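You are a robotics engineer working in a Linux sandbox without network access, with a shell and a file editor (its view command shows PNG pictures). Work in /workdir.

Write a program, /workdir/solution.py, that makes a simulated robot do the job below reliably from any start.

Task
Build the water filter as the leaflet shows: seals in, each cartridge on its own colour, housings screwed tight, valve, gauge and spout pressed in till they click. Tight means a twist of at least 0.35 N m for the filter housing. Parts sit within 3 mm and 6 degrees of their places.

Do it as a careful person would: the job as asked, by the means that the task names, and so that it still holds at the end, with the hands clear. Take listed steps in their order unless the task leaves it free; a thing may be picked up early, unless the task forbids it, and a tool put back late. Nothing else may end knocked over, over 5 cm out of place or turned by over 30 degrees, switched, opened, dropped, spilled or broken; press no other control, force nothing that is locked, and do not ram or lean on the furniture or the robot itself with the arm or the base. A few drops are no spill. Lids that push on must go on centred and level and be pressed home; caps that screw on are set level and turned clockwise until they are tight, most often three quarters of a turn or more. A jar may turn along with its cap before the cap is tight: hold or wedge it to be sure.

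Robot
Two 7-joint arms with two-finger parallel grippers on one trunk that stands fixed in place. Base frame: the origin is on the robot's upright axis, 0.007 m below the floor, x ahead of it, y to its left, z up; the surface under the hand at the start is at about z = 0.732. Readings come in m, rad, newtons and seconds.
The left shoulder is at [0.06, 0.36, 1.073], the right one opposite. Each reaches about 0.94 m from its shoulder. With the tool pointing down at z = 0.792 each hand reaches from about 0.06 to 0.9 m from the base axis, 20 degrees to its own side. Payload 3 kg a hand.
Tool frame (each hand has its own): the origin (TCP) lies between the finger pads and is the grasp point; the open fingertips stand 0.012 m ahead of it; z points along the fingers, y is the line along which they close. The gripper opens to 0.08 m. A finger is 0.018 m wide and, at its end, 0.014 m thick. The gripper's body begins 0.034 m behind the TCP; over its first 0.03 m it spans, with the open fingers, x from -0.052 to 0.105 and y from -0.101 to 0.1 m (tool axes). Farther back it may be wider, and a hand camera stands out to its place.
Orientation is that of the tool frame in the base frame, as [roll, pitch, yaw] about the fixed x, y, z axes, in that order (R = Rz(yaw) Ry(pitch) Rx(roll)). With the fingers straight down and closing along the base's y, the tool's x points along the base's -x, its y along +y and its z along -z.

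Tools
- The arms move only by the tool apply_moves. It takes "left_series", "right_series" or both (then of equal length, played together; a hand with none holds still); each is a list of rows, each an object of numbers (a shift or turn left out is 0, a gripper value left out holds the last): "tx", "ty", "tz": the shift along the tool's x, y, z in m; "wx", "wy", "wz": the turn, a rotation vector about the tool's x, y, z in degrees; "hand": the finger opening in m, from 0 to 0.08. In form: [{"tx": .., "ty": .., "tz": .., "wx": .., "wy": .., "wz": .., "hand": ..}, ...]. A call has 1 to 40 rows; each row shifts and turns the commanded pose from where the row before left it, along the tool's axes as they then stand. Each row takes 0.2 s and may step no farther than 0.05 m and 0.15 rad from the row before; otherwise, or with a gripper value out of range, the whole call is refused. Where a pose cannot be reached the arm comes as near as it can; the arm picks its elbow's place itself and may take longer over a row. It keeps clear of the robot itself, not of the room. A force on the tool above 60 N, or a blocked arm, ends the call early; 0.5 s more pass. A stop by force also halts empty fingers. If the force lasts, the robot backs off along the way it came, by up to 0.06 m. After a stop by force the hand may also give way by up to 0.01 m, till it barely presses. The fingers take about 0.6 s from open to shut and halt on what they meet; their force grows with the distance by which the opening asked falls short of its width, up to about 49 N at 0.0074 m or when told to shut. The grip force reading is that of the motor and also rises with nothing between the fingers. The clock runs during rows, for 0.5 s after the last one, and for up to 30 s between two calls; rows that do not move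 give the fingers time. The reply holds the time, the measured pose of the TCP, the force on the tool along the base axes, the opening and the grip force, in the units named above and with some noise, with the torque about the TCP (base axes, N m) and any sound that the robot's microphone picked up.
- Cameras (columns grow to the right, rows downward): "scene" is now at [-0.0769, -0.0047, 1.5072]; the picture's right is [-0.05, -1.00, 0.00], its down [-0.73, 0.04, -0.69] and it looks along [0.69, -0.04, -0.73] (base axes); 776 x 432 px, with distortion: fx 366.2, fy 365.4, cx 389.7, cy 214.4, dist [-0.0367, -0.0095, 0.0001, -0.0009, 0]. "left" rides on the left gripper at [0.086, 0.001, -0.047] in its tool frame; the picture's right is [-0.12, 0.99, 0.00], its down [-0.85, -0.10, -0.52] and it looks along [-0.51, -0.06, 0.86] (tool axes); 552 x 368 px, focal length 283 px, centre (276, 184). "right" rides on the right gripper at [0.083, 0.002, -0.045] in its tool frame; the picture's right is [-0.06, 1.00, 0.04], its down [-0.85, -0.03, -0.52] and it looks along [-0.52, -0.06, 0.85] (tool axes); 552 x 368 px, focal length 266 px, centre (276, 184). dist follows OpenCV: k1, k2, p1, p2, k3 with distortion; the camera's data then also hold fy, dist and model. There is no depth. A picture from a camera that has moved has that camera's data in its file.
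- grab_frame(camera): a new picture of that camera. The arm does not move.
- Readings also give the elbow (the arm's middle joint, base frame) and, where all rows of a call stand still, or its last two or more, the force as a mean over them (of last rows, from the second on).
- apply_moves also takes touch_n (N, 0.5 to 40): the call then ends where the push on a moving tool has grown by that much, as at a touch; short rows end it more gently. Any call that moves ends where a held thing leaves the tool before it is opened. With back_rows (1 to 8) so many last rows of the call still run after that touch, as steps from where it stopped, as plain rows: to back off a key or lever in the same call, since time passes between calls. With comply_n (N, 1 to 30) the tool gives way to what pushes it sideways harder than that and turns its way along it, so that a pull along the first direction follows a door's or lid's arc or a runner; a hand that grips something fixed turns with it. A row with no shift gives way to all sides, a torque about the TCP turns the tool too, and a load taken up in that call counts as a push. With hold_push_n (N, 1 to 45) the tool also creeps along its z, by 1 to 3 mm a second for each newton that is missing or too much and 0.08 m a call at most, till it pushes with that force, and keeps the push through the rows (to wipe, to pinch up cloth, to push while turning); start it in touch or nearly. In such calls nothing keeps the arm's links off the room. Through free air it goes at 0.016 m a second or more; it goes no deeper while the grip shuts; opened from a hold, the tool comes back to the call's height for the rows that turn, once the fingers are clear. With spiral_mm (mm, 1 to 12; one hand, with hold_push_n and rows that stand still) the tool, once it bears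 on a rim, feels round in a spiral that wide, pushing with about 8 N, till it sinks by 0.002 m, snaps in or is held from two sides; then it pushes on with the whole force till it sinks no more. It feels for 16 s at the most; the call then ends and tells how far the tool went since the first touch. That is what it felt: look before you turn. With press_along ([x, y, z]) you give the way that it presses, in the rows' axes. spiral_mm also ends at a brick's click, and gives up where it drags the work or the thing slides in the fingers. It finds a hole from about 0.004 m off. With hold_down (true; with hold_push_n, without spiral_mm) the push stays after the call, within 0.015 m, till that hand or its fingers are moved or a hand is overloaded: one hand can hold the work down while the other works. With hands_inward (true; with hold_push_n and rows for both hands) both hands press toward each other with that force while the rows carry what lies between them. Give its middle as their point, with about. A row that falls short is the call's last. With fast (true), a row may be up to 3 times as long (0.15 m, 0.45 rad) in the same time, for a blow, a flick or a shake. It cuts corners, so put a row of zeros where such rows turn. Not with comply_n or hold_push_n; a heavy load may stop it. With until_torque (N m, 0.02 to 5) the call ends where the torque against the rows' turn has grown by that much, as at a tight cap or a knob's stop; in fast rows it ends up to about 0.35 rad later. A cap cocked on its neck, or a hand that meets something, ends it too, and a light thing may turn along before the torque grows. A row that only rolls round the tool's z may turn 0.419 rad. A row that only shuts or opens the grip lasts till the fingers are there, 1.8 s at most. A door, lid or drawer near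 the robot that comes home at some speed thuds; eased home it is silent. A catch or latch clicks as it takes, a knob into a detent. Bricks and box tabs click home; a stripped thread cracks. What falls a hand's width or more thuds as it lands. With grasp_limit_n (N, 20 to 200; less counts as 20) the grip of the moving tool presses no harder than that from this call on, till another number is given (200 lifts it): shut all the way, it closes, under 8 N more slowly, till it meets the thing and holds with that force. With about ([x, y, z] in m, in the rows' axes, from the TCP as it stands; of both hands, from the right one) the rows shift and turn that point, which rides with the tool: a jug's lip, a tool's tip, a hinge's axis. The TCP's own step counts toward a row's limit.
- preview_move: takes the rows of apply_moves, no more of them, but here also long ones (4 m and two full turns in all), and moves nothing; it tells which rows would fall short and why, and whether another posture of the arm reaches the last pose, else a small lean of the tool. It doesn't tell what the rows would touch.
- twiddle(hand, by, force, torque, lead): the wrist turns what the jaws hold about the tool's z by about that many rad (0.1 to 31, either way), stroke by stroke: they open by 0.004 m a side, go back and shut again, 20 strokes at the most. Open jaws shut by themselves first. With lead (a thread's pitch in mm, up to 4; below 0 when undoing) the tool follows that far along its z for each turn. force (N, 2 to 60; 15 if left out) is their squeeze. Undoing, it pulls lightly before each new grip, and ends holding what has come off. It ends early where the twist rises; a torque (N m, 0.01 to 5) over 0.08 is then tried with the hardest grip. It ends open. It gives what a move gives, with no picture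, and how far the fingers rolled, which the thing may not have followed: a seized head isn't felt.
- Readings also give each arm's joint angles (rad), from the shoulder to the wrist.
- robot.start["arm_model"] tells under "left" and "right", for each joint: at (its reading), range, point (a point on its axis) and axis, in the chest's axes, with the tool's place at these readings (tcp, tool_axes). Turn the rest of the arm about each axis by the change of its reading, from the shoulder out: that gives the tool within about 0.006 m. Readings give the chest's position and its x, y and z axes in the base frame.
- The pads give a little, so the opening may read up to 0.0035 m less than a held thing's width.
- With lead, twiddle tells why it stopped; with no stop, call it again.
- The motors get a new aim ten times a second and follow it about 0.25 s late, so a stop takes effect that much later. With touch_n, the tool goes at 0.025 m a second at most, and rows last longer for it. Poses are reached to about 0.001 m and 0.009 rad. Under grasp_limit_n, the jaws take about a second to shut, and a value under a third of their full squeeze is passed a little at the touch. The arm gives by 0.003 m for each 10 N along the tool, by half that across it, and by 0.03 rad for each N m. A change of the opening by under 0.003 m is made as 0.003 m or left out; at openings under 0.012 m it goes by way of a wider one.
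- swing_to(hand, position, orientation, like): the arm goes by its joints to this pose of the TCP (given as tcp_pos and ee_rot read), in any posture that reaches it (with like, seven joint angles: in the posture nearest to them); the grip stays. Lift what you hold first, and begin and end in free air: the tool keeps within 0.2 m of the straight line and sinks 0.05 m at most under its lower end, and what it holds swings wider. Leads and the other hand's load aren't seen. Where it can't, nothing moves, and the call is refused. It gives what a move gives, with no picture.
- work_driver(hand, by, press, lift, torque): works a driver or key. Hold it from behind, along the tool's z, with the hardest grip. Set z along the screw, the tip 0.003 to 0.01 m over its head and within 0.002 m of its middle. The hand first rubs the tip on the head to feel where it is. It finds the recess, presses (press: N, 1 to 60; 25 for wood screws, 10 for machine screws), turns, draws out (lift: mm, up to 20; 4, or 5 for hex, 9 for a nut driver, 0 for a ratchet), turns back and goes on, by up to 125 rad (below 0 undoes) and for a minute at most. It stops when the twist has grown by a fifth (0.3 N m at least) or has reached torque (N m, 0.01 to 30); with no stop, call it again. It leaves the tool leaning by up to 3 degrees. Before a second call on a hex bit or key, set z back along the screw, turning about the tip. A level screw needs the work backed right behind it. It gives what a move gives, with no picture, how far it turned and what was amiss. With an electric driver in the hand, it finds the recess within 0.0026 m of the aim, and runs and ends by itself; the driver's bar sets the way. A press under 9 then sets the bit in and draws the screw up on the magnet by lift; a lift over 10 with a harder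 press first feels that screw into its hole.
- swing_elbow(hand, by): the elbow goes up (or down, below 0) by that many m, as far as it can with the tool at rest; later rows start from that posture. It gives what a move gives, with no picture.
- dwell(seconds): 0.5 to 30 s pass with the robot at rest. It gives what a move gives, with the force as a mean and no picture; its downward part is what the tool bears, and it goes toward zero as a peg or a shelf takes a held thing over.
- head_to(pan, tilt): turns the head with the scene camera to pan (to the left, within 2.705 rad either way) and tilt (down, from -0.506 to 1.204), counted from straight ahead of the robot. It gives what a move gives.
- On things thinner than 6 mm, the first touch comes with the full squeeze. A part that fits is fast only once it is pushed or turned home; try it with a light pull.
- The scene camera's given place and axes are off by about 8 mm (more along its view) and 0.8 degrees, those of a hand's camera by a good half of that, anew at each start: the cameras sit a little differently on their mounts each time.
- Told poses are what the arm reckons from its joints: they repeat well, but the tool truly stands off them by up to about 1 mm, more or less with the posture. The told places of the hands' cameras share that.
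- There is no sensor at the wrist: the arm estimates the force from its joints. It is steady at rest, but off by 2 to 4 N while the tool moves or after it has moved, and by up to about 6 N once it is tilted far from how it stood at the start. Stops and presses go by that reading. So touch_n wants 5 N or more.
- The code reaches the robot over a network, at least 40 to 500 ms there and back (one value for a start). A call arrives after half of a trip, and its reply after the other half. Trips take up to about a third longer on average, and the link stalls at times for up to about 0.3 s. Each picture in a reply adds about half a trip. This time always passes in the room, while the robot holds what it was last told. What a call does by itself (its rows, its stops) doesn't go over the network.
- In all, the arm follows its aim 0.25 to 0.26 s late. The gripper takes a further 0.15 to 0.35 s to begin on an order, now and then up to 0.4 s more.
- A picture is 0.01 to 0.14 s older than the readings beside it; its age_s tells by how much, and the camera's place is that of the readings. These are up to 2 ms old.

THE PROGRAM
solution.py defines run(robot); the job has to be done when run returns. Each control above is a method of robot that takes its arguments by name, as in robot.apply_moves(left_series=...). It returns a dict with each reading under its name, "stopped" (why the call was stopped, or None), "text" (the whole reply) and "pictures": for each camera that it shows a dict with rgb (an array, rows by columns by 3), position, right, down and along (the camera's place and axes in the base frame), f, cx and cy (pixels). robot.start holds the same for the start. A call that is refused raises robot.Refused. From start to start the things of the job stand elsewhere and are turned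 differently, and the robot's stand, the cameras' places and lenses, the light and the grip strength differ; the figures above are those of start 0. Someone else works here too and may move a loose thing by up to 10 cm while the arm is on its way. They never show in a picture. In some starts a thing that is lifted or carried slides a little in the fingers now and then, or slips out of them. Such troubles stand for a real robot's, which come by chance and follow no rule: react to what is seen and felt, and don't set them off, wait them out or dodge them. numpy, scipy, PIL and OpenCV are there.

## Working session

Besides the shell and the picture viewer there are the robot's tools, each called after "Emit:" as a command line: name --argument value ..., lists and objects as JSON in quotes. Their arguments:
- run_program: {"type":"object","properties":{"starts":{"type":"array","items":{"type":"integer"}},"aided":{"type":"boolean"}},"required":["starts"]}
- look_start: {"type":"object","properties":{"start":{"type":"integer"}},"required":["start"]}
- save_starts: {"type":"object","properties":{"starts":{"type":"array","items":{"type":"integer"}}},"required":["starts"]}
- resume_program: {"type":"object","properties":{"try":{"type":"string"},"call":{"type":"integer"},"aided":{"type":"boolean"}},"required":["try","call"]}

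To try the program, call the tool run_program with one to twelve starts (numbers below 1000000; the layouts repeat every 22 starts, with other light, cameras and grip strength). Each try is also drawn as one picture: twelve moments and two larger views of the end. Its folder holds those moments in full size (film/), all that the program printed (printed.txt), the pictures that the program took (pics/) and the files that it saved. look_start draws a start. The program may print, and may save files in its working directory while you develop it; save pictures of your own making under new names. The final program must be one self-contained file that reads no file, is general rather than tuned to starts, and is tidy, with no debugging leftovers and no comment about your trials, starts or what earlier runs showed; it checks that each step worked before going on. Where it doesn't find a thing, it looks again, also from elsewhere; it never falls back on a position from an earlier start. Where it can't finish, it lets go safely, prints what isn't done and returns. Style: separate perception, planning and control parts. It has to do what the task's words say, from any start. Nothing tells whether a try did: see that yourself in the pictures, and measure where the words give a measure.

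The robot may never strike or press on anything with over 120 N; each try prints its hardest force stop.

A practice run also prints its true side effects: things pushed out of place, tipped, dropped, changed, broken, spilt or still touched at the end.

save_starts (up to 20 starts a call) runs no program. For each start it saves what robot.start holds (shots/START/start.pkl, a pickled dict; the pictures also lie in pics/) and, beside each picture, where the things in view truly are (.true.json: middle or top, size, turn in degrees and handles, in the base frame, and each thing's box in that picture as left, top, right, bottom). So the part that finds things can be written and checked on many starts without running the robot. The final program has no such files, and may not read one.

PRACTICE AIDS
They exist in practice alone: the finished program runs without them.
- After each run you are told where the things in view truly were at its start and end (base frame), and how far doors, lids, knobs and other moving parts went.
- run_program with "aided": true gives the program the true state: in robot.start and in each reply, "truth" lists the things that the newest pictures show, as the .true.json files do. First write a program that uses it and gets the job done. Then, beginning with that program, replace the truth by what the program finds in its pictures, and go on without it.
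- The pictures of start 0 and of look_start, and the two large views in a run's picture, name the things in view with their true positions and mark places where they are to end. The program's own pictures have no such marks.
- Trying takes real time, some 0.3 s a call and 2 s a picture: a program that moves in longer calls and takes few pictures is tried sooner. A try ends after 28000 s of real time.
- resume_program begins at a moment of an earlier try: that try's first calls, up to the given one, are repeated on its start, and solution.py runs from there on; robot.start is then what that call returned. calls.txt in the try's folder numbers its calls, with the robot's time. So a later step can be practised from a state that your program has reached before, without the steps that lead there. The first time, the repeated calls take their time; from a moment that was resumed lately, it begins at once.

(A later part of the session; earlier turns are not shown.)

```bash
cd /workdir && cat src/u_scout.py
```

```text
class Mover:
    """Takes the arms through free space."""

    def __init__(self, rig, planner):
        self.rig, self.planner = rig, planner

    def follow(self, hand, joints, tool=None):
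        route = self.planner.route(hand, joints)
        for index, posture in enumerate(route or (), 1):
            self.rig.swing(hand, posture, tool if index == len(route) else None)
        return route is not None

    def park(self, hand):
        limb, rest = self.rig.limbs[hand], self.planner.rest_posture(hand)
        return limb.arm.travel(limb.joints, rest) < 0.05 or self.follow(hand, rest)

    def go(self, hand, joints, tool, then=()):
        """Goes to a posture. The other arm makes way, also for the postures that come then."""
        limbs = self.rig.limbs
        crowded = ball_gap(limbs[hand].balls(np.vstack([joints, *then])), limbs[other(hand)].balls()).min() < 0.012
        if crowded or not self.follow(hand, joints, tool):
            aside = self.park(other(hand)) or self.park(hand) and self.park(other(hand))
            if not (aside and self.follow(hand, joints, tool)):
                raise Failure(f"the {hand} arm finds no way")


NOMINAL_TABLE = 0.73
WHOLE_TABLE, WORK_AREA = ((0.22, -0.95), (1.2, 0.95)), ((0.25, -0.72), (1.05, 0.65))
STOCK = {BLOCK: 1, SEAL: 3, REST: 1, HOUSING: 3, **dict.fromkeys(CARTRIDGES.values(), 1), VALVE: 1, GAUGE: 1, SPOUT: 1}
SLIDES = np.array([np.eye(4), *pose(9 * MM * np.array([EX, -EX, EZ, -EZ, 2 * EZ])), *turned(EY, np.array(both_ways(12, 24)) * DEG)])


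def in_hand(limb):
    """The doubt about a load's pose. Pads on both sides of the spout's bend leave it no play but between them."""
    if limb.load.kind is SPOUT:
        flat = abs(limb.grasp.frame[1, 1]) > 0.9 and limb.grasp.frame[2, 3] > 0.118
        return Unknown(limb.load, (4, 0.4, 4), (0.3, 8, 1) if flat and limb.grasp.tilt < 55 * DEG else (4, 8, 4), limb.tool)
    lean = 1 if limb.load.kind in BARRELS else 3
    return Unknown(limb.load, (5, 1, 5), (lean, 8, lean), limb.tool)


def held_frame(limb):
    """The pose of a load in the tool's frame. A barrel's axis can only lie midway between the pads."""
    frame = inverse(limb.grasp.frame)
    if limb.load.kind in BARRELS:
        frame = pose(axes=rotation(np.cross(frame[:3, 2], unit(frame[:3, 2] * (1, 0, 1))))) @ frame
        frame[1, 3] = 0
    return frame


class Scout:
    """Takes pictures with the hands' cameras and keeps the world in step with them."""

    def __init__(self, rig, tactician, mover):
        self.rig, self.tactician, self.mover = rig, tactician, mover
        self.planner, self.world = tactician.planner, tactician.world
        self.cameras = {hand: Camera(inverse(limb.tool) @ camera_pose(rig.robot.start["pictures"][hand]))
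                        for hand, limb in rig.limbs.items()}

    def view(self, hand):
        limb, camera, picture = self.rig.limbs[hand], self.cameras[hand], self.rig.picture(hand)
        limb.put(camera_pose(picture) @ inverse(camera.mount))
        bare = replace(self.rig.limbs[other(hand)], load=None)
        return View(picture, camera, np.vstack([carried(limb.tool, finger_balls(limb.opening)), bare.balls()]))

    def post(self, hand, points, unlike=(), **wishes):
        """Brings a hand's camera to where it sees the points; tells whether that could be done."""
        mount = self.cameras[hand].mount
        for _ in range(3):
            stop = self.planner.viewpoint(hand, points, mount, unlike=unlike, **wishes)
            if stop is None or self.mover.follow(hand, stop.joints[0], stop.tools[0]):
                return stop is not None
            unlike = [*unlike, place(stop.tools[0] @ mount) - np.mean(points, axis=0)]
        return False

    def eye(self, hand):
        return self.rig.limbs[hand].tool @ self.cameras[hand].mount

    def survey(self, scatter=0.0):
        """Views from above that cover the table."""
        views = []
        for hand, side in zip(HANDS, (1, -1)):
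            self.mover.park(other(hand))
            for x, y in ((0.55, 0.62), (0.45, 0.36), (0.8, 0.36), (0.8, 0.1), (0.45, 0.1)):
                point = (x, side * y - 0.04, self.world.table) + scatter * heading(self.planner.random.uniform(-np.pi, np.pi))
                if self.post(hand, [point], distance=0.43, elevation=85 * DEG):
                    views.append(self.view(hand))
        return views

    def circle(self, hand, points, distance, elevations):
        """Views of some points from several sides, with the camera turned several ways."""
        views, sides, rights = [], [], []
        self.mover.park(other(hand))
        for elevation in elevations:
            if self.post(hand, points, distance=distance, elevation=elevation * DEG, unlike=sides, unrolled=rights):
                views.append(self.view(hand))
                sides.append(place(self.eye(hand)) - np.mean(points, axis=0))
                rights.append(self.eye(hand)[:3, 0])
        return views

    def circle_base(self):
        points = apply(self.world.base.pose, list(SOCKETS.values())) + COLLAR_TOP * EZ
        return [view for hand in HANDS[::-1] for view in self.circle(hand, points, 0.23, (35, 45, 75))]

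    def circle_spot(self, spot, distance):
        hand = min(HANDS, key=lambda hand: norm(self.rig.limbs[hand].arm.shoulder - spot))
        return self.circle(hand, [np.minimum(spot, (9, 9, self.world.table + 0.07))], distance, (85, 55, 55))

    def calibrate(self, views, height, *reaches):
        """Finds how the cameras truly sit on the hands, by the base, whose height is in doubt by so much."""
        base, told = self.world.base, [Unknown(camera, 4, 0.4) for camera in self.cameras.values()]
        for reach in reaches:
            fit([on_table(base, 15, 8, height, base.kind.wobble), *told], views, self.world.things, reach * MM)
        level, base.pose = base.pose[2, 3], raised(base.pose, self.world.table - base.pose[2, 3])
        self.world.set_table(level)
        return [View(view.picture, view.camera, view.balls) for view in views]

    def find_base(self, views):
        """Finds the base, and with it the table's height and how the cameras sit; tells whether it was found."""
        world, results = self.world, []
        world.things, level = [], world.table
        for _, base in Search(views, world, *WORK_AREA).candidates(BASE, [0])[:4]:
            world.things, world.table = [base], level
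            for camera in self.cameras.values():
                camera.pose = np.eye(4)
            fit([on_table(base, 30, height=12)], views, [], 25 * MM)
            self.calibrate(views, 12, 15, 5)
            results.append((credit(base, views, []), base, [camera.pose for camera in self.cameras.values()]))
        trust, base, poses = max(results, key=score_of, default=(0, None, None))
        if trust > DOUBTFUL:
            world.things, world.table = [base], base.pose[2, 3]
            for camera, frame in zip(self.cameras.values(), poses):
                camera.pose = frame
        return trust > DOUBTFUL

    def feel_table(self):
        """Finds the table's exact height by a light touch with the fingertips."""
        rig, world, hold = self.rig, self.world, self.tactician.probe()
        if hold:
            rig.grip(hold.hand, hold.grasp.opening)
            self.mover.go(hold.hand, hold.joints[0], hold.tools[0], hold.joints)
            rig.line(hold.hand, raised(hold.tools[1], 12 * MM), touch_n=BUMP)
            if rig.feel(hold.hand, raised(hold.tools[1], -14 * MM), step=1.2 * MM):
                rig.bear_down(hold.hand, 5)
                error = rig.limbs[hold.hand].tool[2, 3] - hold.tools[1][2, 3]
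                world.set_table(world.table + error * (abs(error) < 7 * MM))
            rig.line(hold.hand, hold.tools[0])

    def take_stock(self):
        """Finds everything on the table."""
        world, views = self.world, []
        for hand, tool in self.rig.aims.items():
            if tool[2, 3] < world.table + 0.35:
                self.rig.line(hand, raised(tool, world.table + 0.36 - tool[2, 3]))
        for scatter in (0, 0.08, 0.12):
            world.things, world.table = [Thing(UNSEEN, pose(NOMINAL_TABLE * EZ))], NOMINAL_TABLE
            views += self.survey(scatter)
            for camera in self.cameras.values():
                camera.grey = table_colour([view for view in views if view.camera is camera], world.table)
            if self.find_base(views):
                break
        else:
            raise Failure("the base is not to be seen")
        self.find_missing(self.calibrate(views, 12, 3))
        world.mark_extent()
        views = self.calibrate(self.circle_base() + views, 12, 16, 10, 6, 3)
        self.feel_table()
        views, earlier, world.things = self.calibrate(views, 0.01, 3, 2), world.things, [world.base]
        self.find_missing(views, earlier)
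        world.mark_extent()

    def review(self, spot, seat):
        """Finds everything anew, with a closer look at one spot; gives the part that sits in the seat, if one does."""
        world = self.world
        mouth = place(seat.frame(world.base, seat.mouth))
        close = self.circle_spot(mouth, 0.28)
        views = close + (self.circle_spot(spot, 0.33) if norm((spot - mouth)[:2]) > 0.1 else []) + self.survey(scatter=0.05)
        earlier = [thing for thing in world.things if thing.kind.lowest(thing.pose) < world.table + REST_TOP + 3 * MM]
        base, world.things = world.base, [*world.all_of(BASE, LEAFLET), *world.mounted]
        self.refind_base(views)
        self.find_missing(views, earlier)
        trust, part = Search(close, world, *WORK_AREA).in_seat(seat)
        complete = len(world.all_of(seat.kind)) == STOCK[seat.kind]
        rival = min(world.loose(seat.kind), key=lambda thing: credit(thing, views, world.things)) if complete else None
        if trust > (credit(rival, views, world.things) if rival else DOUBTFUL):
            world.forget(rival)
            world.things.append(part)
            return part
        self.track_down(seat.kind, views, spot)
        return next((seal for seal in world.loose(SEAL) if seat.kind is SEAL and seat.distance(base, seal) < 16 * MM), None)

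    def refind_base(self, views):
        """Finds the base, with all that sits on it, round the place where it should be."""
        world, base, expected, leaflets = self.world, self.world.base, self.world.base.pose, self.world.all_of(LEAFLET)

        def try_out(frame, *reaches):
            world.move_base(frame)
            for reach in reaches:
                fit_resting(base, views, world.things, reach * MM, shift=1.5 * reach)
                world.follow_base()
            return 0.0 if any(map(base.overlaps, leaflets)) else credit(base, views, world.things), base.pose

        found = [try_out(expected, 8, 3)]
        if found[0][0] < 0.8 * CERTAIN:
            guesses = Search(views, World(world.table, leaflets), base.middle - 0.25, base.middle + 0.25).candidates(world.assembly(), [0])
            found += [try_out(guess.pose @ turn, 25, 12, 5) for _, guess in guesses[:4] for turn in turned(EZ, circle(2))]
        trust, frame = max(found, key=score_of)
        world.move_base(frame if trust > 0.75 * LIKELY else expected)
        if base.pose is expected:
            raise Failure("the base is not where it should be")

    def track_down(self, kind, views, spot):
        """Makes sure from close by of the loose things of a kind, and looks round a spot and elsewhere for one that is missing."""
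        world = self.world
        for thing in world.loose(kind):
            if credit(thing, views, world.things) < CERTAIN:
                self.relocate(thing)
        if len(world.all_of(kind)) < STOCK[kind]:
            search = Search(views, world, spot - 0.25, spot + 0.25)
            _, guess = search.tumbled(kind) if kind is SEAL else search.find(kind)
            for point in [spot, *([guess.middle] if guess else []), *Search(views, world, *WORK_AREA).patches(kind, 3)]:
                if len(world.all_of(kind)) < STOCK[kind]:
                    self.relocate(Thing(kind, flat_pose(*point[:2], world.table, 0.0) @ kind.rests[0]))

    def relocate(self, thing):
        """Finds a loose part anew from close by, or forgets it; tells whether it was found."""
        kind, views = thing.kind, self.circle_spot(thing.middle, 0.18 + thing.kind.reach)
        self.world.forget(thing)
        reach = 0.16 if kind is SPOUT else 0.11
        search = Search(views, self.world, thing.middle - reach, thing.middle + reach)
        trust, found = search.best([(1, replace(thing))], tilt=3 * kind.wobble)
        if kind is SPOUT:
            trust, found = max((trust, found), search.in_block(), key=score_of)
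        if kind is not SPOUT or trust < DOUBTFUL or found.pose[2, 2] < 0.9:
            trust, found = max((1.2 * trust, found), search.find(kind), key=score_of)
            if trust < 0.8 * CERTAIN or kind is SEAL:
                odd_trust, odd = search.tumbled(kind)
                trust, found = max((trust, found), (0.75 * odd_trust, odd), key=score_of)
        if trust > (DOUBTFUL if kind is SPOUT else 0.75 * LIKELY):
            thing.pose = found.pose
            self.world.things.append(thing)
        return thing in self.world.things

    def find_missing(self, views, earlier=()):
        """Finds what is not known; the places of things seen earlier are tried too. Leaflets come first if they show clearly."""
        world, stock = self.world, [(kind, count, DOUBTFUL) for kind, count in STOCK.items()]
        for kind, count, least in [(LEAFLET, 1, LIKELY), (LEAFLET, 2, CERTAIN), *stock, (LEAFLET, 2, DOUBTFUL)]:
            for _ in range(count - len(world.all_of(kind))):
                search = Search(views, world, *(WHOLE_TABLE if kind is LEAFLET else WORK_AREA))
                unmoved = search.best([(1, replace(thing)) for thing in earlier if thing.kind is kind])
                trust, thing = max(search.in_block() if kind is SPOUT else search.find(kind), unmoved, key=score_of)
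                if trust > least:
                    world.things.append(thing)
        world.clutter = Search(views, world, *WHOLE_TABLE).clutter()

    def refresh(self, thing, views, height=1.0):
        """Brings the pose of a thing that lies on the table or sits on the base up to date."""
        world = self.world
        if thing in world.mounted:
            self.refresh(world.base, views)
            fit([on_table(thing, 1, 15, height, 2)], views, world.things, 4 * MM)
            world.mount(thing)
        else:
            fit_resting(thing, views, world.things, 8 * MM)
            world.follow_base()
            if thing.kind is SPOUT:
                self.place_by_block(thing, views)
        least, evidence = UNLIKELY if thing.kind in (BASE, SPOUT) else DOUBTFUL, (thing, views, world.things)
        if credit(*evidence) < least and support(*evidence) < 0.24 and in_view(*evidence):
            raise Failure(f"the {thing.kind.name} is not where it was")

    def place_by_block(self, spout, views):
        """Places a spout that stands in the block by the block, which shows far better than chrome."""
        for block in self.world.all_of(BLOCK):
            fit_resting(block, views, self.world.things, 4 * MM)
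            spout.pose = next((frame for frame in block.pose @ SPOUT_IN_BLOCK
                               if norm(apply(frame, SPOUT.middle) - spout.middle) < 9 * MM), spout.pose)

    def base_turn(self, hands, seat, most):
        """Finds how far the base has been turned clockwise about a seat, by the given angle at most; zero if it is hidden."""
        world, views, before = self.world, [self.view(hand) for hand in hands], self.world.base.pose

        def try_out(frame):
            world.move_base(frame)
            return credit(world.base, views, world.things), frame

        angles = np.arange(0, max(most, 0) + 2 * DEG, 1.5 * DEG)
        trust, frame = max(map(try_out, before @ pose(seat.spot) @ turned(EZ, -angles) @ pose(-seat.spot)), key=score_of)
        try_out(frame if trust > 0.7 * DOUBTFUL else before)
        if trust > 0.7 * DOUBTFUL:
            self.refresh(world.base, views)
        return angle_about(EZ, world.base.pose[:3, 0], before[:3, 0])

    def watch(self, hold, seat):
        """Brings the free hand's camera to where it sees a part enter its seat.

        Gives the means to post it anew for the same purpose, or None if it finds no place.
        """
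        heights = mm(2, 14, 80, 120) if seat.kind in BARRELS else mm(2, 14, 40, 150) if seat.kind is SPOUT else mm(2, 14)
        points = place(seat.frame(self.world.base, seat.mouth)) + heights[:, None] * EZ
        own_view = place(hold.tools[1] @ self.cameras[hold.hand].mount) - points[0]
        watcher = partial(self.post, other(hold.hand), points, elevation=28 * DEG, work=hold.joints)
        return watcher if watcher(unlike=[own_view, hold.tools[1][:3, 0]]) else None

    def fit_load(self, limb, views):
        """Fits a load, starting from each of the ways in which it may have slid."""
        load, known, found = limb.load, self.world.things, []
        for frame in limb.tool @ SLIDES @ held_frame(limb):
            load.pose = frame
            fit([in_hand(limb)], views, known, 5 * MM)
            trust = np.mean([support(load, [view], known) for view in views]) * (0.4 + likeness(load, views, known))
            shift, turn = gap(limb.grasp.frame, inverse(load.pose) @ limb.tool)
            found.append(((trust + 0.15) * np.exp(-shift / 0.05 - turn / (90 * DEG)) - 0.15, load.pose))
        trust, load.pose = max(found, key=score_of)
        if trust < UNLIKELY:
            raise Failure(f"the {load.kind.name} is not to be seen in the fingers")

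    def measure_load(self, hand, watcher):
        """Measures how a hand holds its load and where the base stands against it. Chrome is watched from two sides."""
        limb, world = self.rig.limbs[hand], self.world
        load, chrome = limb.load, limb.load.kind is SPOUT
        outside = [self.view(other(hand))] if watcher else []
        if chrome and watcher and watcher(unlike=[place(outside[0].pose) - place(load.pose)] * 2):
            outside.append(self.view(other(hand)))
        views = outside + [self.view(hand)]
        if not chrome:
            self.fit_load(limb, views)
        if in_view(world.base, views, world.things):
            self.refresh(world.base, views)
        unknowns = [in_hand(limb)] * (not chrome) + [on_table(world.base, 5, 3, 1.5, 0.01)]
        for view in outside:
            view.camera = replace(view.camera)
            unknowns.append(Unknown(view.camera, 0.8, 0.1))
        fit(unknowns, views, world.things, 3 * MM)
        foot = apply(load.pose, [25 * MM * EZ])
        if chrome and any(view.shows(foot) & world.visible(foot, place(view.pose), view.balls, slack=0.025) for view in views):
            fit_chrome(in_hand(limb), views, world.things)
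        load.pose, world.base.pose = raised(np.array([load.pose, world.base.pose]), world.table - world.base.pose[2, 3])
        world.follow_base()
        limb.grasp = replace(limb.grasp, frame=inverse(load.pose) @ limb.tool)

    def inspect(self, part, seat):
        """Measures from two sides, or from three for chrome, how a part sits in its seat."""
        hand = min(HANDS, key=lambda hand: norm(place(self.rig.limbs[hand].tool) - part.middle))
        views, top = [self.view(hand)], apply(part.pose, part.kind.corners.max(0) * EZ)
        for _ in range(1 + (part.kind is SPOUT)):
            if self.post(hand, [top], distance=0.16, elevation=80 * DEG, unlike=[place(view.pose) - top for view in views]):
                views.append(self.view(hand))
        if part.kind is SPOUT:
            self.refresh(self.world.base, views)
            face_chrome(part, views, self.world.things)
            self.world.mount(part)
        placed = self.world.mounted[part]
        self.refresh(part, views, height=0.1 if part.kind is SPOUT else 5)
        if not seat.holds(self.world.base, part):
            raise Failure(f"the {seat.name} stands askew")
        if part.kind is GAUGE:
            turn = dial_turn(part, views)
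            if turn is None:
                raise Failure("the gauge's needle is not to be seen")
            part.pose = part.pose @ turned(EZ, turn)
        elif part.kind is SPOUT:
            part.pose = self.world.base.pose @ placed
            fit_chrome(Unknown(part, (0.6, 0.6, 0.1), (0.5, 0.5, 3), part.pose), views, self.world.things)
        self.world.mount(part)
```

```bash
cd /workdir && cat src/n_moves.py
```

```text
DETOUR, TOO_HARD = 3.0, 6.5
FINGERTIPS = Grasp(pose(12.1 * MM * EZ) @ DOWN, 15 * MM, 22 * MM)
SHUT_TIPS = [Grasp(turned(EZ, turn) @ pose(9 * MM * abs(np.sin(tilt)) * EZ) @ turned(EY, tilt) @ FINGERTIPS.frame, 0.0, 0.0, abs(tilt))
             for turn in circle(4) for tilt in np.array(both_ways(0, 20, 40, 60)) * DEG]


@dataclass
class Hold:
    """A way to take or leave a thing: the tool's poses and postures when drawn back, at the thing, and after the move."""
    hand: str
    grasp: Grasp
    tools: np.ndarray
    joints: np.ndarray
    cost: float

    @property
    def frame(self):
        return self.tools[1] @ inverse(self.grasp.frame)


class Station:
    """What it costs to take or leave a thing, by hand, by pose of the thing and by grasp."""

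    def __init__(self, planner, thing, frames, grasps, rise=LIFT, extra=0.0, leaving=False, touched=(), back=0.0):
        tools = frames[:, None] @ np.array([grasp.frame for grasp in grasps])
        paths = np.stack([backed(tools, APPROACH), backed(tools, APPROACH / 2), tools,
                          raised(backed(tools, back / 2), rise / 2), raised(backed(tools, back), rise)], 2).reshape(-1, 5, 4, 4)
        costs = (np.broadcast_to(extra, (2, *tools.shape[:2])) + [grasp.cost for grasp in grasps]).reshape(2, -1)
        costs[:, paths[:, 2, 2, 2] > 0.3] = np.inf
        openings = np.tile([grasp.release if leaving else grasp.opening for grasp in grasps], len(frames))
        live = np.isfinite(costs).any(0)
        costs[:, live] += planner.hand_cost(paths[live], openings[live], (thing,), touched, thing.kind.lowest(frames[0]))
        joints, costs = zip(*(planner.stops(hand, paths[:, ::2], cost) for hand, cost in zip(HANDS, costs)))
        self.grasps, self.paths = grasps, paths[:, ::2].reshape(*tools.shape[:2], 3, 4, 4)
        self.joints, self.costs = np.reshape(joints, (2, *tools.shape[:2], 3, 7)), np.reshape(costs, (2, *tools.shape[:2]))

    def best(self, extra=0.0):
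        """The cheapest hold, given further costs by hand, pose and grasp; None if there is none."""
        total = self.costs + extra
        hand, frame, grasp = index = np.unravel_index(total.argmin(), total.shape)
        if np.isfinite(total[index]):
            return Hold(HANDS[hand], self.grasps[grasp], self.paths[frame, grasp], self.joints[index], total[index])
        return None

    @property
    def least(self):
        return self.costs.min(1, keepdims=True)


def only(hand):
    return np.where(np.array(HANDS) == hand, 0, np.inf)[:, None, None]


class Tactician:
    """Chooses hands, grasps and places for moving things."""

    def __init__(self, planner):
        self.planner, self.world = planner, planner.world

    def standing_cost(self, thing, frames, least, ample, skip=()):
        """How tight it is for the thing itself at each pose."""
        rooms = [self.planner.rooms(carried(batch, thing.kind.balls), (thing, *skip), table=False).min(-1)
                 for batch in batches(frames, 200)]
        return crowding(np.concatenate(rooms), least, ample)

    def taking(self, thing):
        """Taking a thing where it is: straight up or, if there is no room for that, back along the way that the hand came."""
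        under = REST if thing.middle[2] < self.world.table + REST_TOP + 6 * MM else BASE
        station = partial(Station, self.planner, thing, thing.kind.spins(thing.pose), thing.kind.grasps,
                          touched=self.world.all_of(REST, under) if thing.kind is SEAL else ())
        upward = station()
        return upward if upward.costs.min() < np.inf or thing.kind is SPOUT else station(rise=3 * MM, back=APPROACH)

    def seating(self, thing, seat, grasps, turns=24):
        """Setting a part loosely into its seat. A fitting may go in at any turn, since it can be turned there."""
        base = self.world.base
        spins = circle(turns)
        frames = seat.frame(base, seat.loose) @ turned(EZ, spins)
        extra = np.zeros(len(spins))
        if not thing.kind.round:
            extra = (spins != 0) * 2.0 + 0.5 * np.abs(turn_home(thing.kind, spins))
            extra += self.standing_cost(thing, frames, 4 * MM, 10 * MM, (base,))
        return Station(self.planner, thing, frames, grasps, seat.clear - seat.loose, extra[:, None], leaving=True,
                       touched=(base,) if thing.kind is SEAL else ())

    def spots(self, thing, count=400, rests=()):
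        """Poses on free parts of the table, in the given ways of resting or the usual ones, with their costs."""
        kind, random = thing.kind, np.random.default_rng(0)
        rests = np.array([rest for rest in rests or kind.rests[:2] if kind.lowest(rest) < 2 * MM])
        x, y, yaw = random.uniform((0.4, -0.5, -np.pi), (0.8, 0.5, np.pi), (6 * count, 3)).T
        frames = flat_pose(x, y, self.world.table, yaw) @ rests[random.integers(len(rests), size=len(x))]
        costs = self.standing_cost(thing, frames, 0.02, FAR) + np.where(self.world.on_table(place(frames)), 0, np.inf)
        best = np.argsort(costs, kind="stable")[:count]
        return frames[best], costs[best]

    def probe(self):
        """A way to set the fingertips on a free part of the table, near the base."""
        patch = Thing(SEAL, np.eye(4))
        frames, costs = self.spots(patch)
        costs = costs + 5 * norm(place(frames) - place(self.world.base.pose))
        return Station(self.planner, patch, frames, [FINGERTIPS], extra=costs[:, None]).best()

    def detour(self, thing, grasps, before, after):
        """The best way to set a thing down so as to take it anew; None if there is none.

        Before and after are costs by hand and grasp: of the given grasps so far, and of the kind's grasps from then on.
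        """
        spots, costs = self.spots(thing)
        frames = thing.kind.spins(spots[:, None], 4)
        spins = frames.shape[1]
        leaving = Station(self.planner, thing, np.vstack(frames), grasps, extra=costs.repeat(spins)[:, None] + before, leaving=True)
        chosen = np.argsort(leaving.costs.min((0, 2)).reshape(-1, spins).min(1))[:100]
        again = Station(self.planner, thing, np.vstack(frames[chosen]), thing.kind.grasps, extra=after + DETOUR)
        onward = np.full(len(spots), np.inf)
        onward[chosen] = again.costs.min((0, 2)).reshape(-1, spins).min(1)
        return leaving.best(onward.repeat(spins)[:, None])

    def unloading(self, thing, hand, grasp):
        """A way to set a thing down so that it rests or, failing that, has least far to topple; None if there is none."""
        kind, leans = thing.kind, np.vstack([angle * DEG * heading(circle(8)) for angle in (0, 15, 30, 45)])
        hanging = pose(axes=rotation(leans)) @ DOWN @ pose(axes=grasp.frame[:3, :3].T)
        frames, costs = self.spots(thing, 1500, [raised(frame, -kind.lowest(frame)) for frame in hanging])
        rests = np.vstack([kind.spins(rest) for rest in kind.rests[:2]])
        costs = costs + 6 * angle_between(frames[:, None, 2, :3], rests[:, 2, :3]).min(1)
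        return (self.detour(thing, [grasp], only(hand), 0.0)
                or Station(self.planner, thing, frames, [grasp], extra=costs[:, None] + only(hand), leaving=True).best())

    def relay(self, thing, taking, count, after=0.0):
        """The holds in which to take a thing and to set it down elsewhere, from so many of its easiest grasps."""
        grasps, easiest = thing.kind.grasps, np.argsort(taking.costs.min((0, 1)))[:count]
        leaving = self.detour(thing, [grasps[index] for index in easiest], taking.least[..., easiest], after)
        return leaving and taking.best(only(leaving.hand) + [0 if grasp is leaving.grasp else np.inf for grasp in grasps]), leaving

    def can_take(self, thing, without=None):
        things = self.world.things
        self.world.forget(without)
        cost, self.world.things = self.taking(thing).costs.min(), things
        return cost < np.inf

    def clearing(self, thing):
        """A loose part that alone keeps the hands from a thing, with the holds to take and to leave it in; None if there is none."""
        for part in () if self.can_take(thing) else self.world.loose(*BARRELS, *FITTINGS):
            if self.can_take(thing, without=part):
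                hold, leaving = self.relay(part, self.taking(part), 20 if part.kind.round else 100)
                if hold:
                    return part, hold, leaving
        return None

    def pick(self, thing, seat, reluctance):
        """The hold in which to take a part that is bound for a seat, and the one to set it down in if that is better by far enough."""
        taking, seating = self.taking(thing), self.seating(thing, seat, thing.kind.grasps)
        direct = (taking.least + seating.least).min() - reluctance
        if taking.costs.min() + seating.costs.min() + 2 * DETOUR < direct:
            hold, leaving = self.relay(thing, taking, 6, seating.least)
            if leaving and leaving.cost < direct:
                return hold, leaving
        if direct < np.inf or taking.costs.min() + seating.costs.min() == np.inf:
            return taking.best(seating.least), None
        hold = taking.best()
        leaving = self.unloading(thing, hold.hand, hold.grasp)
        return leaving and hold, leaving

    def along(self, thing, ways, grasps, extra=0.0, moving=()):
        """The best hold that takes a thing along one of the ways (ways by poses), with others moving along.

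        Extra costs may be given by grasp and way.
        """
        tools = (ways[:, None] @ np.array([grasp.frame for grasp in grasps])[:, None]).reshape(-1, *ways.shape[1:])
        paths = np.concatenate([backed(tools[:, :1], APPROACH), tools, backed(tools[:, -1:], APPROACH)], 1)
        openings = np.tile([grasp.release for grasp in grasps], len(ways))
        costs = (np.broadcast_to(extra, (len(grasps), len(ways))).T + [grasp.cost for grasp in grasps]).ravel()
        costs += np.maximum(self.planner.hand_cost(paths[:, :2], openings, (thing,)),
                            self.planner.hand_cost(paths[:, 2:], openings, (thing, *moving)))
        joints, costs = map(np.array, zip(*(self.planner.stops(hand, paths, costs, haste=0.3) for hand in HANDS)))
        hand, best = np.unravel_index(costs.argmin(), costs.shape)
        return Hold(HANDS[hand], grasps[best % len(grasps)], paths[best], joints[hand, best], costs[hand, best])

    def stroke(self, thing, turn, grasps):
        """A hold that turns an upright thing about its axis by as much of the given angle as can be; and that angle."""
        starts, found = thing.kind.spins(thing.pose, 24), []
        for share in (1, 0.75, 0.55, 0.4, 0.28, 0.18, 0.12, 0.07):
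            loss = 2.5 * np.log(1 / share) + (share < 1)
            if all(hold.cost > loss + 0.5 for hold, _ in found):
                angles = np.linspace(0, share * turn, int(abs(share * turn) / 0.4) + 2)
                found.append((self.along(thing, starts[:, None] @ turned(EZ, angles), grasps, loss), angles[-1]))
        hold, angle = min(found, key=lambda option: option[0].cost)
        if hold.cost == np.inf:
            raise Failure(f"no hand can turn the {thing.kind.name}")
        return hold, angle

    def shove(self, thing):
        """A way for the shut fingertips to push a thing into the open and into reach; None if there is none."""
        random, count, balls = self.planner.random, 3000, carried(thing.pose, thing.kind.balls)
        yaws, lengths = random.uniform((-np.pi, 0.02), (np.pi, 0.15), (count, 2)).T
        aims, shares = random.choice(balls, count), np.linspace(0, 1, 9)
        x, y, z = (aims[:, :3] + aims[:, 3:] * random.uniform((-1, -1, -0.8), (1, 1, 0.6), (count, 3))).T
        lines = flat_pose(x, y, np.maximum(z, self.world.table + 2 * MM), yaws)
        ahead, aside, _, radii = np.moveaxis(carried(inverse(lines), balls), -1, 0)
        rear = np.where(np.abs(aside) < radii + 14 * MM, ahead - radii, 0).min(1)
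        ways = lines[:, None] @ pose((rear[:, None] - 20 * MM + (lengths[:, None] + 8 * MM) * shares)[..., None] * EX)
        moved = shifted(thing.pose, (lengths[:, None] * shares)[..., None] * heading(yaws)[:, None])
        pressed = min(self.planner.rooms(balls, (thing,), table=False).min(), 0) - 2 * MM
        costs = self.standing_cost(thing, moved, pressed, 5 * MM).mean(1) + 2 * self.standing_cost(thing, moved[:, -1], 8 * MM, 40 * MM)
        costs += 12 * lengths + 4 * np.abs(aside.mean(1)) / thing.kind.reach + 60 * (z - self.world.table)
        costs += 5 * ~self.world.on_table(place(moved[:, -1]))
        costs += 90 * np.maximum(self.stretch(apply(moved[:, -1], thing.kind.middle[None])) - 0.86, 0)
        tips = self.planner.rooms(carried(ways, mm((0, 0, 9, 9))), (thing,), table=False).min((1, 2))
        order = np.argsort(costs + crowding(tips, 2.2 * MM, 7 * MM))
        holds = (self.along(None, ways[best], SHUT_TIPS, costs[best], (thing,)) for best in batches(order[:600], 60))
        return next((hold for hold in holds if hold.cost < np.inf), None)

    def stretch(self, points):
        """How far the nearest of some points is from the nearer shoulder."""
        return norm(points[..., None, :] - [limb.arm.shoulder for limb in self.planner.limbs.values()]).min((-1, -2))

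    def overreach(self, frames, seats):
        """For each pose of the base, a rough cost of how far a wrist has to go from a shoulder to work at the seats."""
        needs = [self.stretch(apply(frames, seat.spot + wrists)) - easy for seat in seats for wrists, easy in WRISTS[seat.kind]]
        return 250 * np.max(needs, axis=0, initial=0)

    def handy(self, kind):
        """The grasps in which a kind can be taken with ease, where it is or from elsewhere on the table."""
        part = Thing(kind, np.eye(4))
        frames = np.vstack(kind.spins(self.spots(part, 80)[0][:, None], 4))
        stations = [Station(self.planner, part, frames, kind.grasps), *map(self.taking, self.world.loose(kind))]
        return [grasp for grasp, *costs in zip(kind.grasps, *(station.costs.min((0, 1)) for station in stations)) if min(costs) < 4]

    def hardship(self, frames, seats):
        """For each pose of the base, what the hardest of the work at the seats would cost."""
        if seats[0].kind not in FITTINGS:
            return self.overreach(frames, seats)
        world, before, costs = self.world, self.world.base.pose, np.zeros(len(frames))
        for seat in seats:
            part, handy = Thing(seat.kind, np.eye(4)), self.handy(seat.kind) or seat.kind.grasps
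            for index in np.nonzero(costs < np.inf)[0]:
                world.move_base(frames[index])
                pressing = self.seating(part, seat, part.kind.grasps, 24 if part.kind.round else 1)
                costs[index] = max(costs[index], pressing.costs.min() + self.seating(part, seat, handy).costs.min())
            world.move_base(before)
        return costs

    def drag(self, handle, seats):
        """A hold on the handle that moves the base to where the work at the seats is easier; None if there is no need or way.

        By a housing the base can be lifted over low things, but only turned clockwise, since the other way undoes the thread.
        By a collar or a port it may fail to turn along, so it needs room for that case too.
        """
        base, random, count = self.world.base, self.planner.random, 4000
        now = self.hardship(base.pose[None], seats)[0]
        if now < TOO_HARD:
            return None
        shifts, yaws = random.laplace(0, 0.07, (count, 3)) * (1, 1, 0), wrap(random.laplace(0, 0.6, count))
        lifts, steps = np.zeros(count), 6
        if handle is not base:
            yaws, lifts, steps = -5.2 * random.uniform(0, 1, count) ** 2, random.choice(mm(0, 0, 0, 28, 52), count), 12
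        shares, aloft = np.pad(np.linspace(0, 1, steps + 1), 1, "edge"), np.pad(np.ones(steps + 1), 1)
        ways = shifted(base.pose @ turned(EZ, yaws[:, None] * shares), shifts[:, None] * shares[:, None])
        ways[..., 2, 3] += lifts[:, None] * aloft
        costs = np.where(self.world.on_table(place(ways[:, -1])), 5 * norm(shifts) + 0.7 * np.abs(yaws) + 80 * lifts, np.inf)
        costs += self.standing_cost(base, ways[:, 3:], 6 * MM, 30 * MM, self.world.mounted).mean(1)
        if handle is base:
            costs += np.minimum(self.standing_cost(base, shifted(base.pose, shifts), 0, 10 * MM, self.world.mounted), 2)
        else:
            costs += self.overreach(ways[:, -1], [HANDLE])
        order, totals = np.argsort(costs + self.overreach(ways[:, -1], seats) / 2 + random.uniform(0, 3, count)), np.full(count, np.inf)
        grasps = [grasp for grasp in handle.kind.grasps if grasp.tilt < 40 * DEG]
        for likely in batches(order[:80], 20):
            hardships = self.hardship(ways[likely, -1], seats)
            totals[likely] = costs[likely] + np.where(hardships < now - 2, hardships, np.inf)
            best = np.argsort(totals)[:5]
            paths = handle.kind.spins((ways[best] @ inverse(base.pose) @ handle.pose)[:, :, None], 24).swapaxes(1, 2)
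            extra = totals[best] + (jamming(grasps, yaws[best]) if handle is base else 0)
            hold = self.along(handle, np.vstack(paths), grasps, extra.repeat(paths.shape[1], -1), (base, *self.world.mounted))
            if hold.cost < TOO_HARD + 1:
                break
        return hold if hold.cost < np.inf else None


def jamming(grasps, turns):
    """By grasp on the base and turn, the cost of the risk that the fingers slip round their handle and jam against a collar."""
    slips = turned(EZ, turns[:, None] * np.linspace(0, 1, 16))
    rooms = [BASE.room(carried(pose(place(grasp.frame)) @ slips @ pose(axes=grasp.frame[:3, :3]), finger_balls(grasp.release)))
             for grasp in grasps]
    return crowding(np.min(rooms, -1), 1 * MM, 2 * MM)


def wrist_points(tilt=0.0, *sides):
    """Where the wrist is, from a spot of the base, when the hand works there tilted towards each of the sides; in degrees."""
    return 0.05 * EZ + 0.207 * (np.cos(tilt * DEG) * EZ + np.sin(tilt * DEG) * heading(np.array(sides or [0]) * DEG))


WRISTS = {HOUSING: [(wrist_points(), 0.77)], VALVE: [(wrist_points(60, 180, 225, 270), 0.72), (wrist_points(25, 250), 0.73)],
          GAUGE: [(wrist_points(30, 270), 0.73)], SPOUT: [(wrist_points(), 0.78)]}
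```

```bash
cd /workdir && cat src/m_planning.py && cat dev/u0.py dev/v3.py
```

```text
# ======================================================================================
# Planning
# ======================================================================================

FAR = 0.05
FINGERS = 2 * len(FINGER_BALLS)
APPROACH = 0.06
LIFT = 0.07


class Failure(Exception):
    """A step could not be planned or did not work."""


@dataclass
class Limb:
    """One arm as it stands: its joints, its tool's pose, its opening and what it holds."""
    arm: Arm
    joints: np.ndarray
    tool: np.ndarray
    opening: float
    load: Thing = None
    grasp: Grasp = None

    def put(self, tool):
        self.tool = tool
        if self.load:
            self.load.pose = tool @ inverse(self.grasp.frame)

    def carried_balls(self):
        """Balls of the hand and its load, in the tool's frame."""
        balls = hand_balls(self.opening)
        return balls if self.load is None else np.vstack([balls, carried(inverse(self.grasp.frame), self.load.kind.balls)])

    def balls(self, joints=None):
        tool, links = self.arm.shape(self.joints if joints is None else joints)
        return np.concatenate([carried(tool, self.carried_balls()), links], -2)


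@dataclass
class Stop:
    """A short straight path of the tool, with a posture for each of its poses."""
    hand: str
    tools: np.ndarray
    joints: np.ndarray
    cost: float


def batches(items, size=500):
    return [items[start:start + size] for start in range(0, len(items), size)]


def crowding(room, least, ample):
    """The cost of having little room; infinite below the least."""
    return np.where(room < least, np.inf, 2.5 * np.clip((ample - room) / (ample - least), 0, 1) ** 2)


class Planner:
    """Finds postures and ways for the arms among the things of a world."""

    def __init__(self, world, limbs):
        self.world, self.limbs, self.random = world, limbs, np.random.default_rng(0)
        self.mishaps = []

    def rooms(self, balls, skip=(), table=True):
        """The free room round each ball, as far as it matters."""
        flat = balls.reshape(-1, 4)
        room = np.minimum(self.world.ground_distance(flat[:, :3], table) - flat[:, 3] + 1.5 * MM, FAR)
        loads = [limb.load for limb in self.limbs.values()]
        for thing in self.world.things:
            if thing not in skip and thing not in loads:
                near = np.nonzero(norm(flat[:, :3] - thing.middle) - flat[:, 3] < thing.kind.reach + FAR)[0]
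                if len(near):
                    distance = thing.kind.distance(apply(inverse(thing.pose), flat[near, :3]))
                    room[near] = np.minimum(room[near], distance - flat[near, 3])
        return room.reshape(balls.shape[:-1])

    def hand_cost(self, tools, openings, skip=(), touched=(), floor=0.0):
        """How tight it is for the hand along paths of poses (paths by poses); the fingers may meet what is touched."""
        costs = np.zeros(len(tools))
        for batch in batches(np.arange(len(tools))):
            balls = hand_balls(np.broadcast_to(openings[batch, None], tools[batch].shape[:-2]))
            balls = np.concatenate([apply(tools[batch], balls[..., :3]), balls[..., 3:]], -1)
            fingers = self.rooms(balls[..., :FINGERS, :], (*skip, *touched), table=False).min((-1, -2))
            fingers[(balls[..., 2] - balls[..., 3]).min((-1, -2)) < floor] = 0
            palm = self.rooms(balls[..., FINGERS:, :], skip).min((-1, -2))
            costs[batch] = 0.6 * crowding(fingers, 2.2 * MM, 7 * MM) + crowding(palm, 4 * MM, 18 * MM)
        return costs

    def freest_opening(self, tool, least):
        """The opening, of the least and a few wider ones, at which the fingers have most room to be drawn back."""
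        openings, tools = least + mm(0, 4, 8), np.array([backed(tool, distance) for distance in mm(0, 15, 30)])
        rooms = [self.rooms(carried(tools, finger_balls(opening)), table=False).min() for opening in openings]
        return openings[np.argmax(rooms - 0.1 * openings)]

    def arm_room(self, hand, joints):
        """The room that the links have from the things, and the hand from the robot's own body."""
        tool, links = self.limbs[hand].arm.shape(joints)
        front = carried(tool, np.vstack([CAMERA_BALLS, PALM_BALLS[:22:3]]))
        own = np.minimum(ball_gap(front, links[..., :-3, :]), ball_gap(np.concatenate([front, links[..., 6:, :]], -2), TRUNK_BALLS))
        return np.minimum(self.rooms(links).min(-1), own + 0.01)

    def postures(self, hand, paths, rounds, avoid=None, haste=0.1):
        """The best postures along each path of poses (paths by poses) and their costs; each round tries one more."""
        limb = self.limbs[hand]
        options = limb.arm.solve(paths.reshape(-1, 4, 4)).reshape(*paths.shape[:2], -1, 7)
        strain = limb.arm.strain(options).max(1) + haste * np.nan_to_num(limb.arm.travel(options[:, 0], limb.joints))
        strain[~(np.abs(np.diff(options, axis=1)).max((1, 3), initial=0) < 0.9)] = np.inf
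        joints, costs = np.full(paths.shape[:2] + (7,), np.nan), np.full(len(paths), np.inf)
        for _ in range(rounds):
            best = strain.argmin(1)
            rows = np.nonzero(strain.min(1) < costs)[0]
            if not len(rows):
                break
            chosen = options[rows, :, best[rows]]
            room = self.arm_room(hand, chosen).min(-1)
            if avoid is not None:
                room = np.minimum(room, ball_gap(limb.balls(chosen), avoid).min(-1) - 0.01)
            total = strain[rows, best[rows]] + crowding(room, 0.003, 0.05) + 2 * crowding(room, 0.003, 0.02)
            better = total < costs[rows]
            costs[rows[better]], joints[rows[better]] = total[better], chosen[better]
            strain[rows] = np.where(limb.arm.travel(options[rows, 0], chosen[:, None, 0]) < 0.15, np.inf, strain[rows])
        return joints, costs

    def stops(self, hand, paths, costs, **options):
        """The best postures along the paths whose costs are finite, and the costs with theirs added.

        Poses of the tool like those in which something went wrong cost more.
        """
        joints = np.full(paths.shape[:2] + (7,), np.nan)
        costs, live = np.array(costs, float), np.nonzero(np.isfinite(costs))[0]
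        for batch in batches(live):
            joints[batch], extra = self.postures(hand, paths[batch], 3 if len(live) > 400 else 10, **options)
            costs[batch] += extra
        for tool in self.mishaps:
            costs += 1.5 * np.exp(-(((paths - tool) * (2, 2, 2, 25)) ** 2).sum((2, 3)).min(1))
        return joints, costs

    def best_stop(self, hand, paths, costs, **options):
        joints, costs = self.stops(hand, paths, costs, **options)
        best = costs.argmin()
        return Stop(hand, paths[best], joints[best], costs[best]) if np.isfinite(costs[best]) else None

    # ---- ways between postures

    def posture_room(self, hand, joints):
        limb = self.limbs[hand]
        balls = limb.balls(joints)
        room = np.minimum(self.rooms(balls).min(-1), self.arm_room(hand, joints) + 0.015)
        return np.minimum(room, ball_gap(balls, self.limbs[other(hand)].balls()) - 0.01)

    def route(self, hand, goal):
        """Postures that lead to the goal, joined by straight lines in the joints' space; None if there is no way."""
        tries = ((0.03, 30), (0.03, 80), (0.02, 30), (0.02, 80), (0.012, 30), (0.012, 80))
        return next(filter(None, (self.route_within(hand, goal, margin, count) for margin, count in tries)), None)

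    def route_within(self, hand, goal, margin, count):
        """A route that keeps a margin except near its ends, among so many scattered postures."""
        arm, start = self.limbs[hand].arm, self.limbs[hand].joints
        ends = np.array([start, goal])
        end_rooms = self.posture_room(hand, ends)

        def free(joints):
            allowed = end_rooms - 0.003 + 0.1 * arm.travel(joints[:, None], ends)
            return self.posture_room(hand, joints) >= np.minimum(allowed.min(1), margin)

        def clear(a, b):
            shares = np.linspace(0, 1, int(arm.travel(a, b) / 0.012) + 3)[1:-1, None]
            return all(free(a + part * (b - a)).all() for part in (shares[2::5], shares) if len(part))

        if clear(start, goal):
            return [goal]
        nodes = self.via_postures(arm, start, goal, count)
        nodes = np.vstack([ends, nodes[free(nodes)]])
        way = lazy_path(arm.travel(nodes[:, None], nodes) + 0.15, lambda i, j: clear(nodes[i], nodes[j]))
        return way and list(nodes[way[1:]])

    def via_postures(self, arm, start, goal, count):
        """Postures worth passing through: raised ones near the straight way, and scattered ones."""
        line = start + np.linspace(0, 1, 5)[:, None] * (goal - start)
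        raised = np.vstack([line - lift * np.eye(7)[1] for lift in (0.12, 0.3, 0.55)])
        tools = arm.tool(np.array([start, goal]))
        away = [np.array([shifted(tool, height * EZ) for height in (0.05, 0.12, 0.22, 0.34)] + [backed(tool, 0.08)]) for tool in tools]
        options = [arm.solve(poses) for poses in away]
        near = [option[np.nan_to_num(arm.travel(option, end), nan=9).argmin()] for group, end in zip(options, (start, goal))
                for option in group]
        loose = self.random.choice(raised, count)
        loose = loose + self.random.normal(size=(count, 7)) * (0.3, 0.2, 0.25, 0.3, 0.5, 0.4, 0.6)
        nodes = np.vstack([raised, near, loose])
        return nodes[np.isfinite(arm.strain(nodes))]

    def rest_posture(self, hand):
        """The arm drawn aside, out of the other's way and out of the head camera's view."""
        side = 1 if hand == "left" else -1
        tools = np.array([[pose((x, side * 0.5, self.world.table + 0.44)) @ turned(EZ, yaw) @ DOWN]
                          for x in (0.3, 0.36) for yaw in (-1.2, 0, 1.2)])
        return self.best_stop(hand, tools, np.repeat([0.0, 0.3], 3), haste=0.5).joints[0]

    # ---- places to look from

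    def viewpoint(self, hand, points, mount, distance=0.22, elevation=55 * DEG, unlike=(), unrolled=(), work=()):
        """A posture from which the hand's camera sees the points.

        The view is unlike the given directions, and the picture's right is unlike the unrolled ones.
        It leaves the other arm room for the postures of its work.
        """
        limb, target = self.limbs[hand], np.mean(points, axis=0)
        sides = np.array([np.cos(up) * heading(azimuth) + np.sin(up) * EZ
                          for up in np.array([8, 22, 38, 54, 70]) * DEG for azimuth in circle(16)] + [EZ])
        ranges = distance * np.array([1, 1.25, 1.6, 2.1])
        sides, ranges = np.tile(sides, (len(ranges), 1)), np.repeat(ranges, len(sides))
        eyes = target + ranges[:, None] * sides
        worker = replace(self.limbs[other(hand)], load=None)
        busy = np.vstack(worker.balls(np.vstack([worker.joints, *work])))
        seen = np.mean([self.world.visible(np.tile(point, (len(eyes), 1)), eyes, busy, slack=0.025) for point in points], axis=0)
        costs = 2.5 * np.log(ranges / distance) + 1.2 * (np.arcsin(sides[:, 2]) - elevation) ** 2 + 6 * (1 - seen)
        for side in unlike:
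            costs += 2.5 * (sides @ unit(side)) ** 4
        rolls = turned(EZ, circle(8))
        for batch in np.array_split(np.argsort(costs), 5):
            tools = (pose(eyes[batch], axes_along(-sides[batch]))[:, None] @ rolls @ inverse(mount)).reshape(-1, 1, 4, 4)
            balls = carried(tools[:, 0], limb.carried_balls())
            room = np.minimum(self.rooms(balls).min(-1), ball_gap(balls, busy) - 0.02)
            total = np.repeat(costs[batch], len(rolls)) + crowding(room, 0.018, 0.045)
            for right in unrolled:
                total += 2.5 * np.maximum(tools[:, 0, :3, 1] @ right, 0) ** 2
            stop = self.best_stop(hand, tools, total, avoid=busy, haste=0.8)
            if stop:
                return stop
        return None


def lazy_path(lengths, clear):
    """The shortest path from node 0 to node 1, asking as few edges as needed whether they are clear."""
    queue, done = [(lengths[0, 1], 0.0, [0])], set()
    for _ in range(400):
        while queue and queue[0][2][-1] in done:
            heapq.heappop(queue)
        if not queue:
            break
        _, length, way = heapq.heappop(queue)
        if len(way) > 1 and not clear(*way[-2:]):
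            continue
        if way[-1] == 1:
            return way
        done.add(way[-1])
        for node in set(range(len(lengths))) - done:
            total = length + lengths[way[-1], node]
            heapq.heappush(queue, (total + lengths[node, 1] * (node != 1), total, way + [node]))
    return None
"""exec it: offline views and world of a run that has no recording"""
import glob,sys,pickle,json,os,cv2,numpy as np
for f in sorted(glob.glob('/workdir/src/[a-z]_*.py')): exec(compile(open(f).read(),f,'exec'),globals())
np.set_printoptions(precision=3,suppress=True,linewidth=200)
def pics(run):
    P={}
    for f in sorted(glob.glob(f'/workdir/runs/{run}/pics/*.png')):
        n,h=os.path.basename(f)[:-4].split('_')
        if int(n): P[int(n)]=(h,f)
    return dict(sorted(P.items()))
class Off:
    def __init__(s,run):
        s.run=run; s.P=pics(run)
        class Rb: pass
        rb=Rb(); rb.start=pickle.load(open(f'/workdir/shots/{run.split("start")[1]}/start.pkl','rb')); s.b=Builder(rb); s.sc=s.b.scout; s.w=s.b.world
    def view(s,n,opening=.08):
        h,f=s.P[n]; p=json.load(open(f[:-4]+'.json')); p['rgb']=cv2.imread(f)[...,::-1].copy(); c=s.sc.cameras[h]
        v=View(p,c,carried(camera_pose(p)@inverse(c.mount),finger_balls(opening))); v.n=n; v.tool=camera_pose(p)@inverse(c.mount); return v
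    def views(s,a,b): return [s.view(n) for n in s.P if a<=n<=b]
    def stock(s):
        sc,w=s.sc,s.w; K={k.name:k for k in [BASE,LEAFLET,*STOCK]}; fn=f'/tmp/off_{s.run}.pkl'
        if not os.path.exists(fn):
            V=[s.view(n) for n in list(s.P)[:16]]; views=V[:10]
            for c in sc.cameras.values(): c.grey=table_colour([v for v in views if v.camera is c],w.table)
            sc.find_base(views); sc.find_missing(sc.calibrate(views,12,3))
            views=sc.calibrate(V[10:]+views,12,16,10,6,3); earlier,w.things=w.things,[w.base]; sc.find_missing(views,earlier)
            pickle.dump((w.table,[(t.kind.name,t.pose) for t in w.things],{h:(c.pose,c.grey) for h,c in sc.cameras.items()},(w.clutter.grid.__dict__,w.clutter.gaps)),open(fn,'wb'))
        w.table,T,C,cl=pickle.load(open(fn,'rb')); w.things=[Thing(K[k],p) for k,p in T]
        g=Grid((0,0),(1,1),.1); g.__dict__=cl[0]; w.clutter=Clutter(g,{}); w.clutter.gaps=cl[1]; w.mark_extent()
        for h,c in sc.cameras.items(): c.pose,c.grey=C[h]
    def seat(s,i,loose=False):
        seat=SEATS[i]; t=s.w.loose(seat.kind)[0]; t.pose=seat.frame(s.w.base,seat.loose if loose else seat.home); s.w.mount(t); s.b.parts[seat]=t; return t
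def fp(f): return '%s %.1f'%(place(f)*1e3,bearing(f[:3,0])/DEG)
def draw(v,things,sc=1,others=None):
    im=cv2.resize(np.clip(v.rgb/v.camera.grey*95,0,255).astype(np.uint8)[...,::-1],None,fx=sc,fy=sc,interpolation=cv2.INTER_CUBIC)
    for t in things:
        l=outline(t,place(v.pose),max(.002,5/sc*norm(t.middle-place(v.pose))/v.focal),others or things); l=l[v.shows(l.points)]
        for p in (v.project(l.points)[0]+.5)*sc-.5:
            x,y=int(round(p[0])),int(round(p[1])); im[y:y+2,x:x+2]=(0,255,0)
    return im
exec(open('/workdir/dev/u0.py').read())
ims=[]
for run in sys.argv[1:]:
    o=Off(run); o.stock(); w=o.w; V=[o.view(n) for n in list(o.P)[:10]]
    g=Grid((-.1,-1.1),(1.2,1.0),.004); P=g.points(w.table)
    print(run,w.table,[(t.kind.name,fp(t.pose)) for t in w.all_of(LEAFLET)])
    im=np.zeros(g.shape+(3,),np.uint8)
    for v in [V[i] for i in (0,2,3,7,8,1,4,9,6,5)]:
        f=v.flattened(np.clip(v.rgb/v.camera.grey*80,1,255).astype(np.uint8),g,w.table+.135); m=f.max(-1)>0; im[m]=f[m][...,::-1]
    for h,c in ((.02,(0,255,255)),(.1,(0,0,255))):
        m=(w.ground_distance(P+h*EZ,False)<=0).astype(np.uint8); im[cv2.morphologyEx(m,cv2.MORPH_GRADIENT,np.ones((2,2)))>0]=c
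    m=(w.extent.find_simplex(P[...,:2])>=0).astype(np.uint8); im[cv2.morphologyEx(m,cv2.MORPH_GRADIENT,np.ones((2,2)))>0]=(0,255,0)
    for x in np.arange(0,1.2,.2):
        for y in np.arange(-1,1,.2):
            i,j=g.cells(np.array([x,y])); cv2.circle(im,(int(j),int(i)),4 if abs(x)+abs(y)<.01 else 1,(255,0,255),-1)
    ims.append(im[::-1,::-1])
cv2.imwrite('dev/a.png',np.hstack(ims))
```

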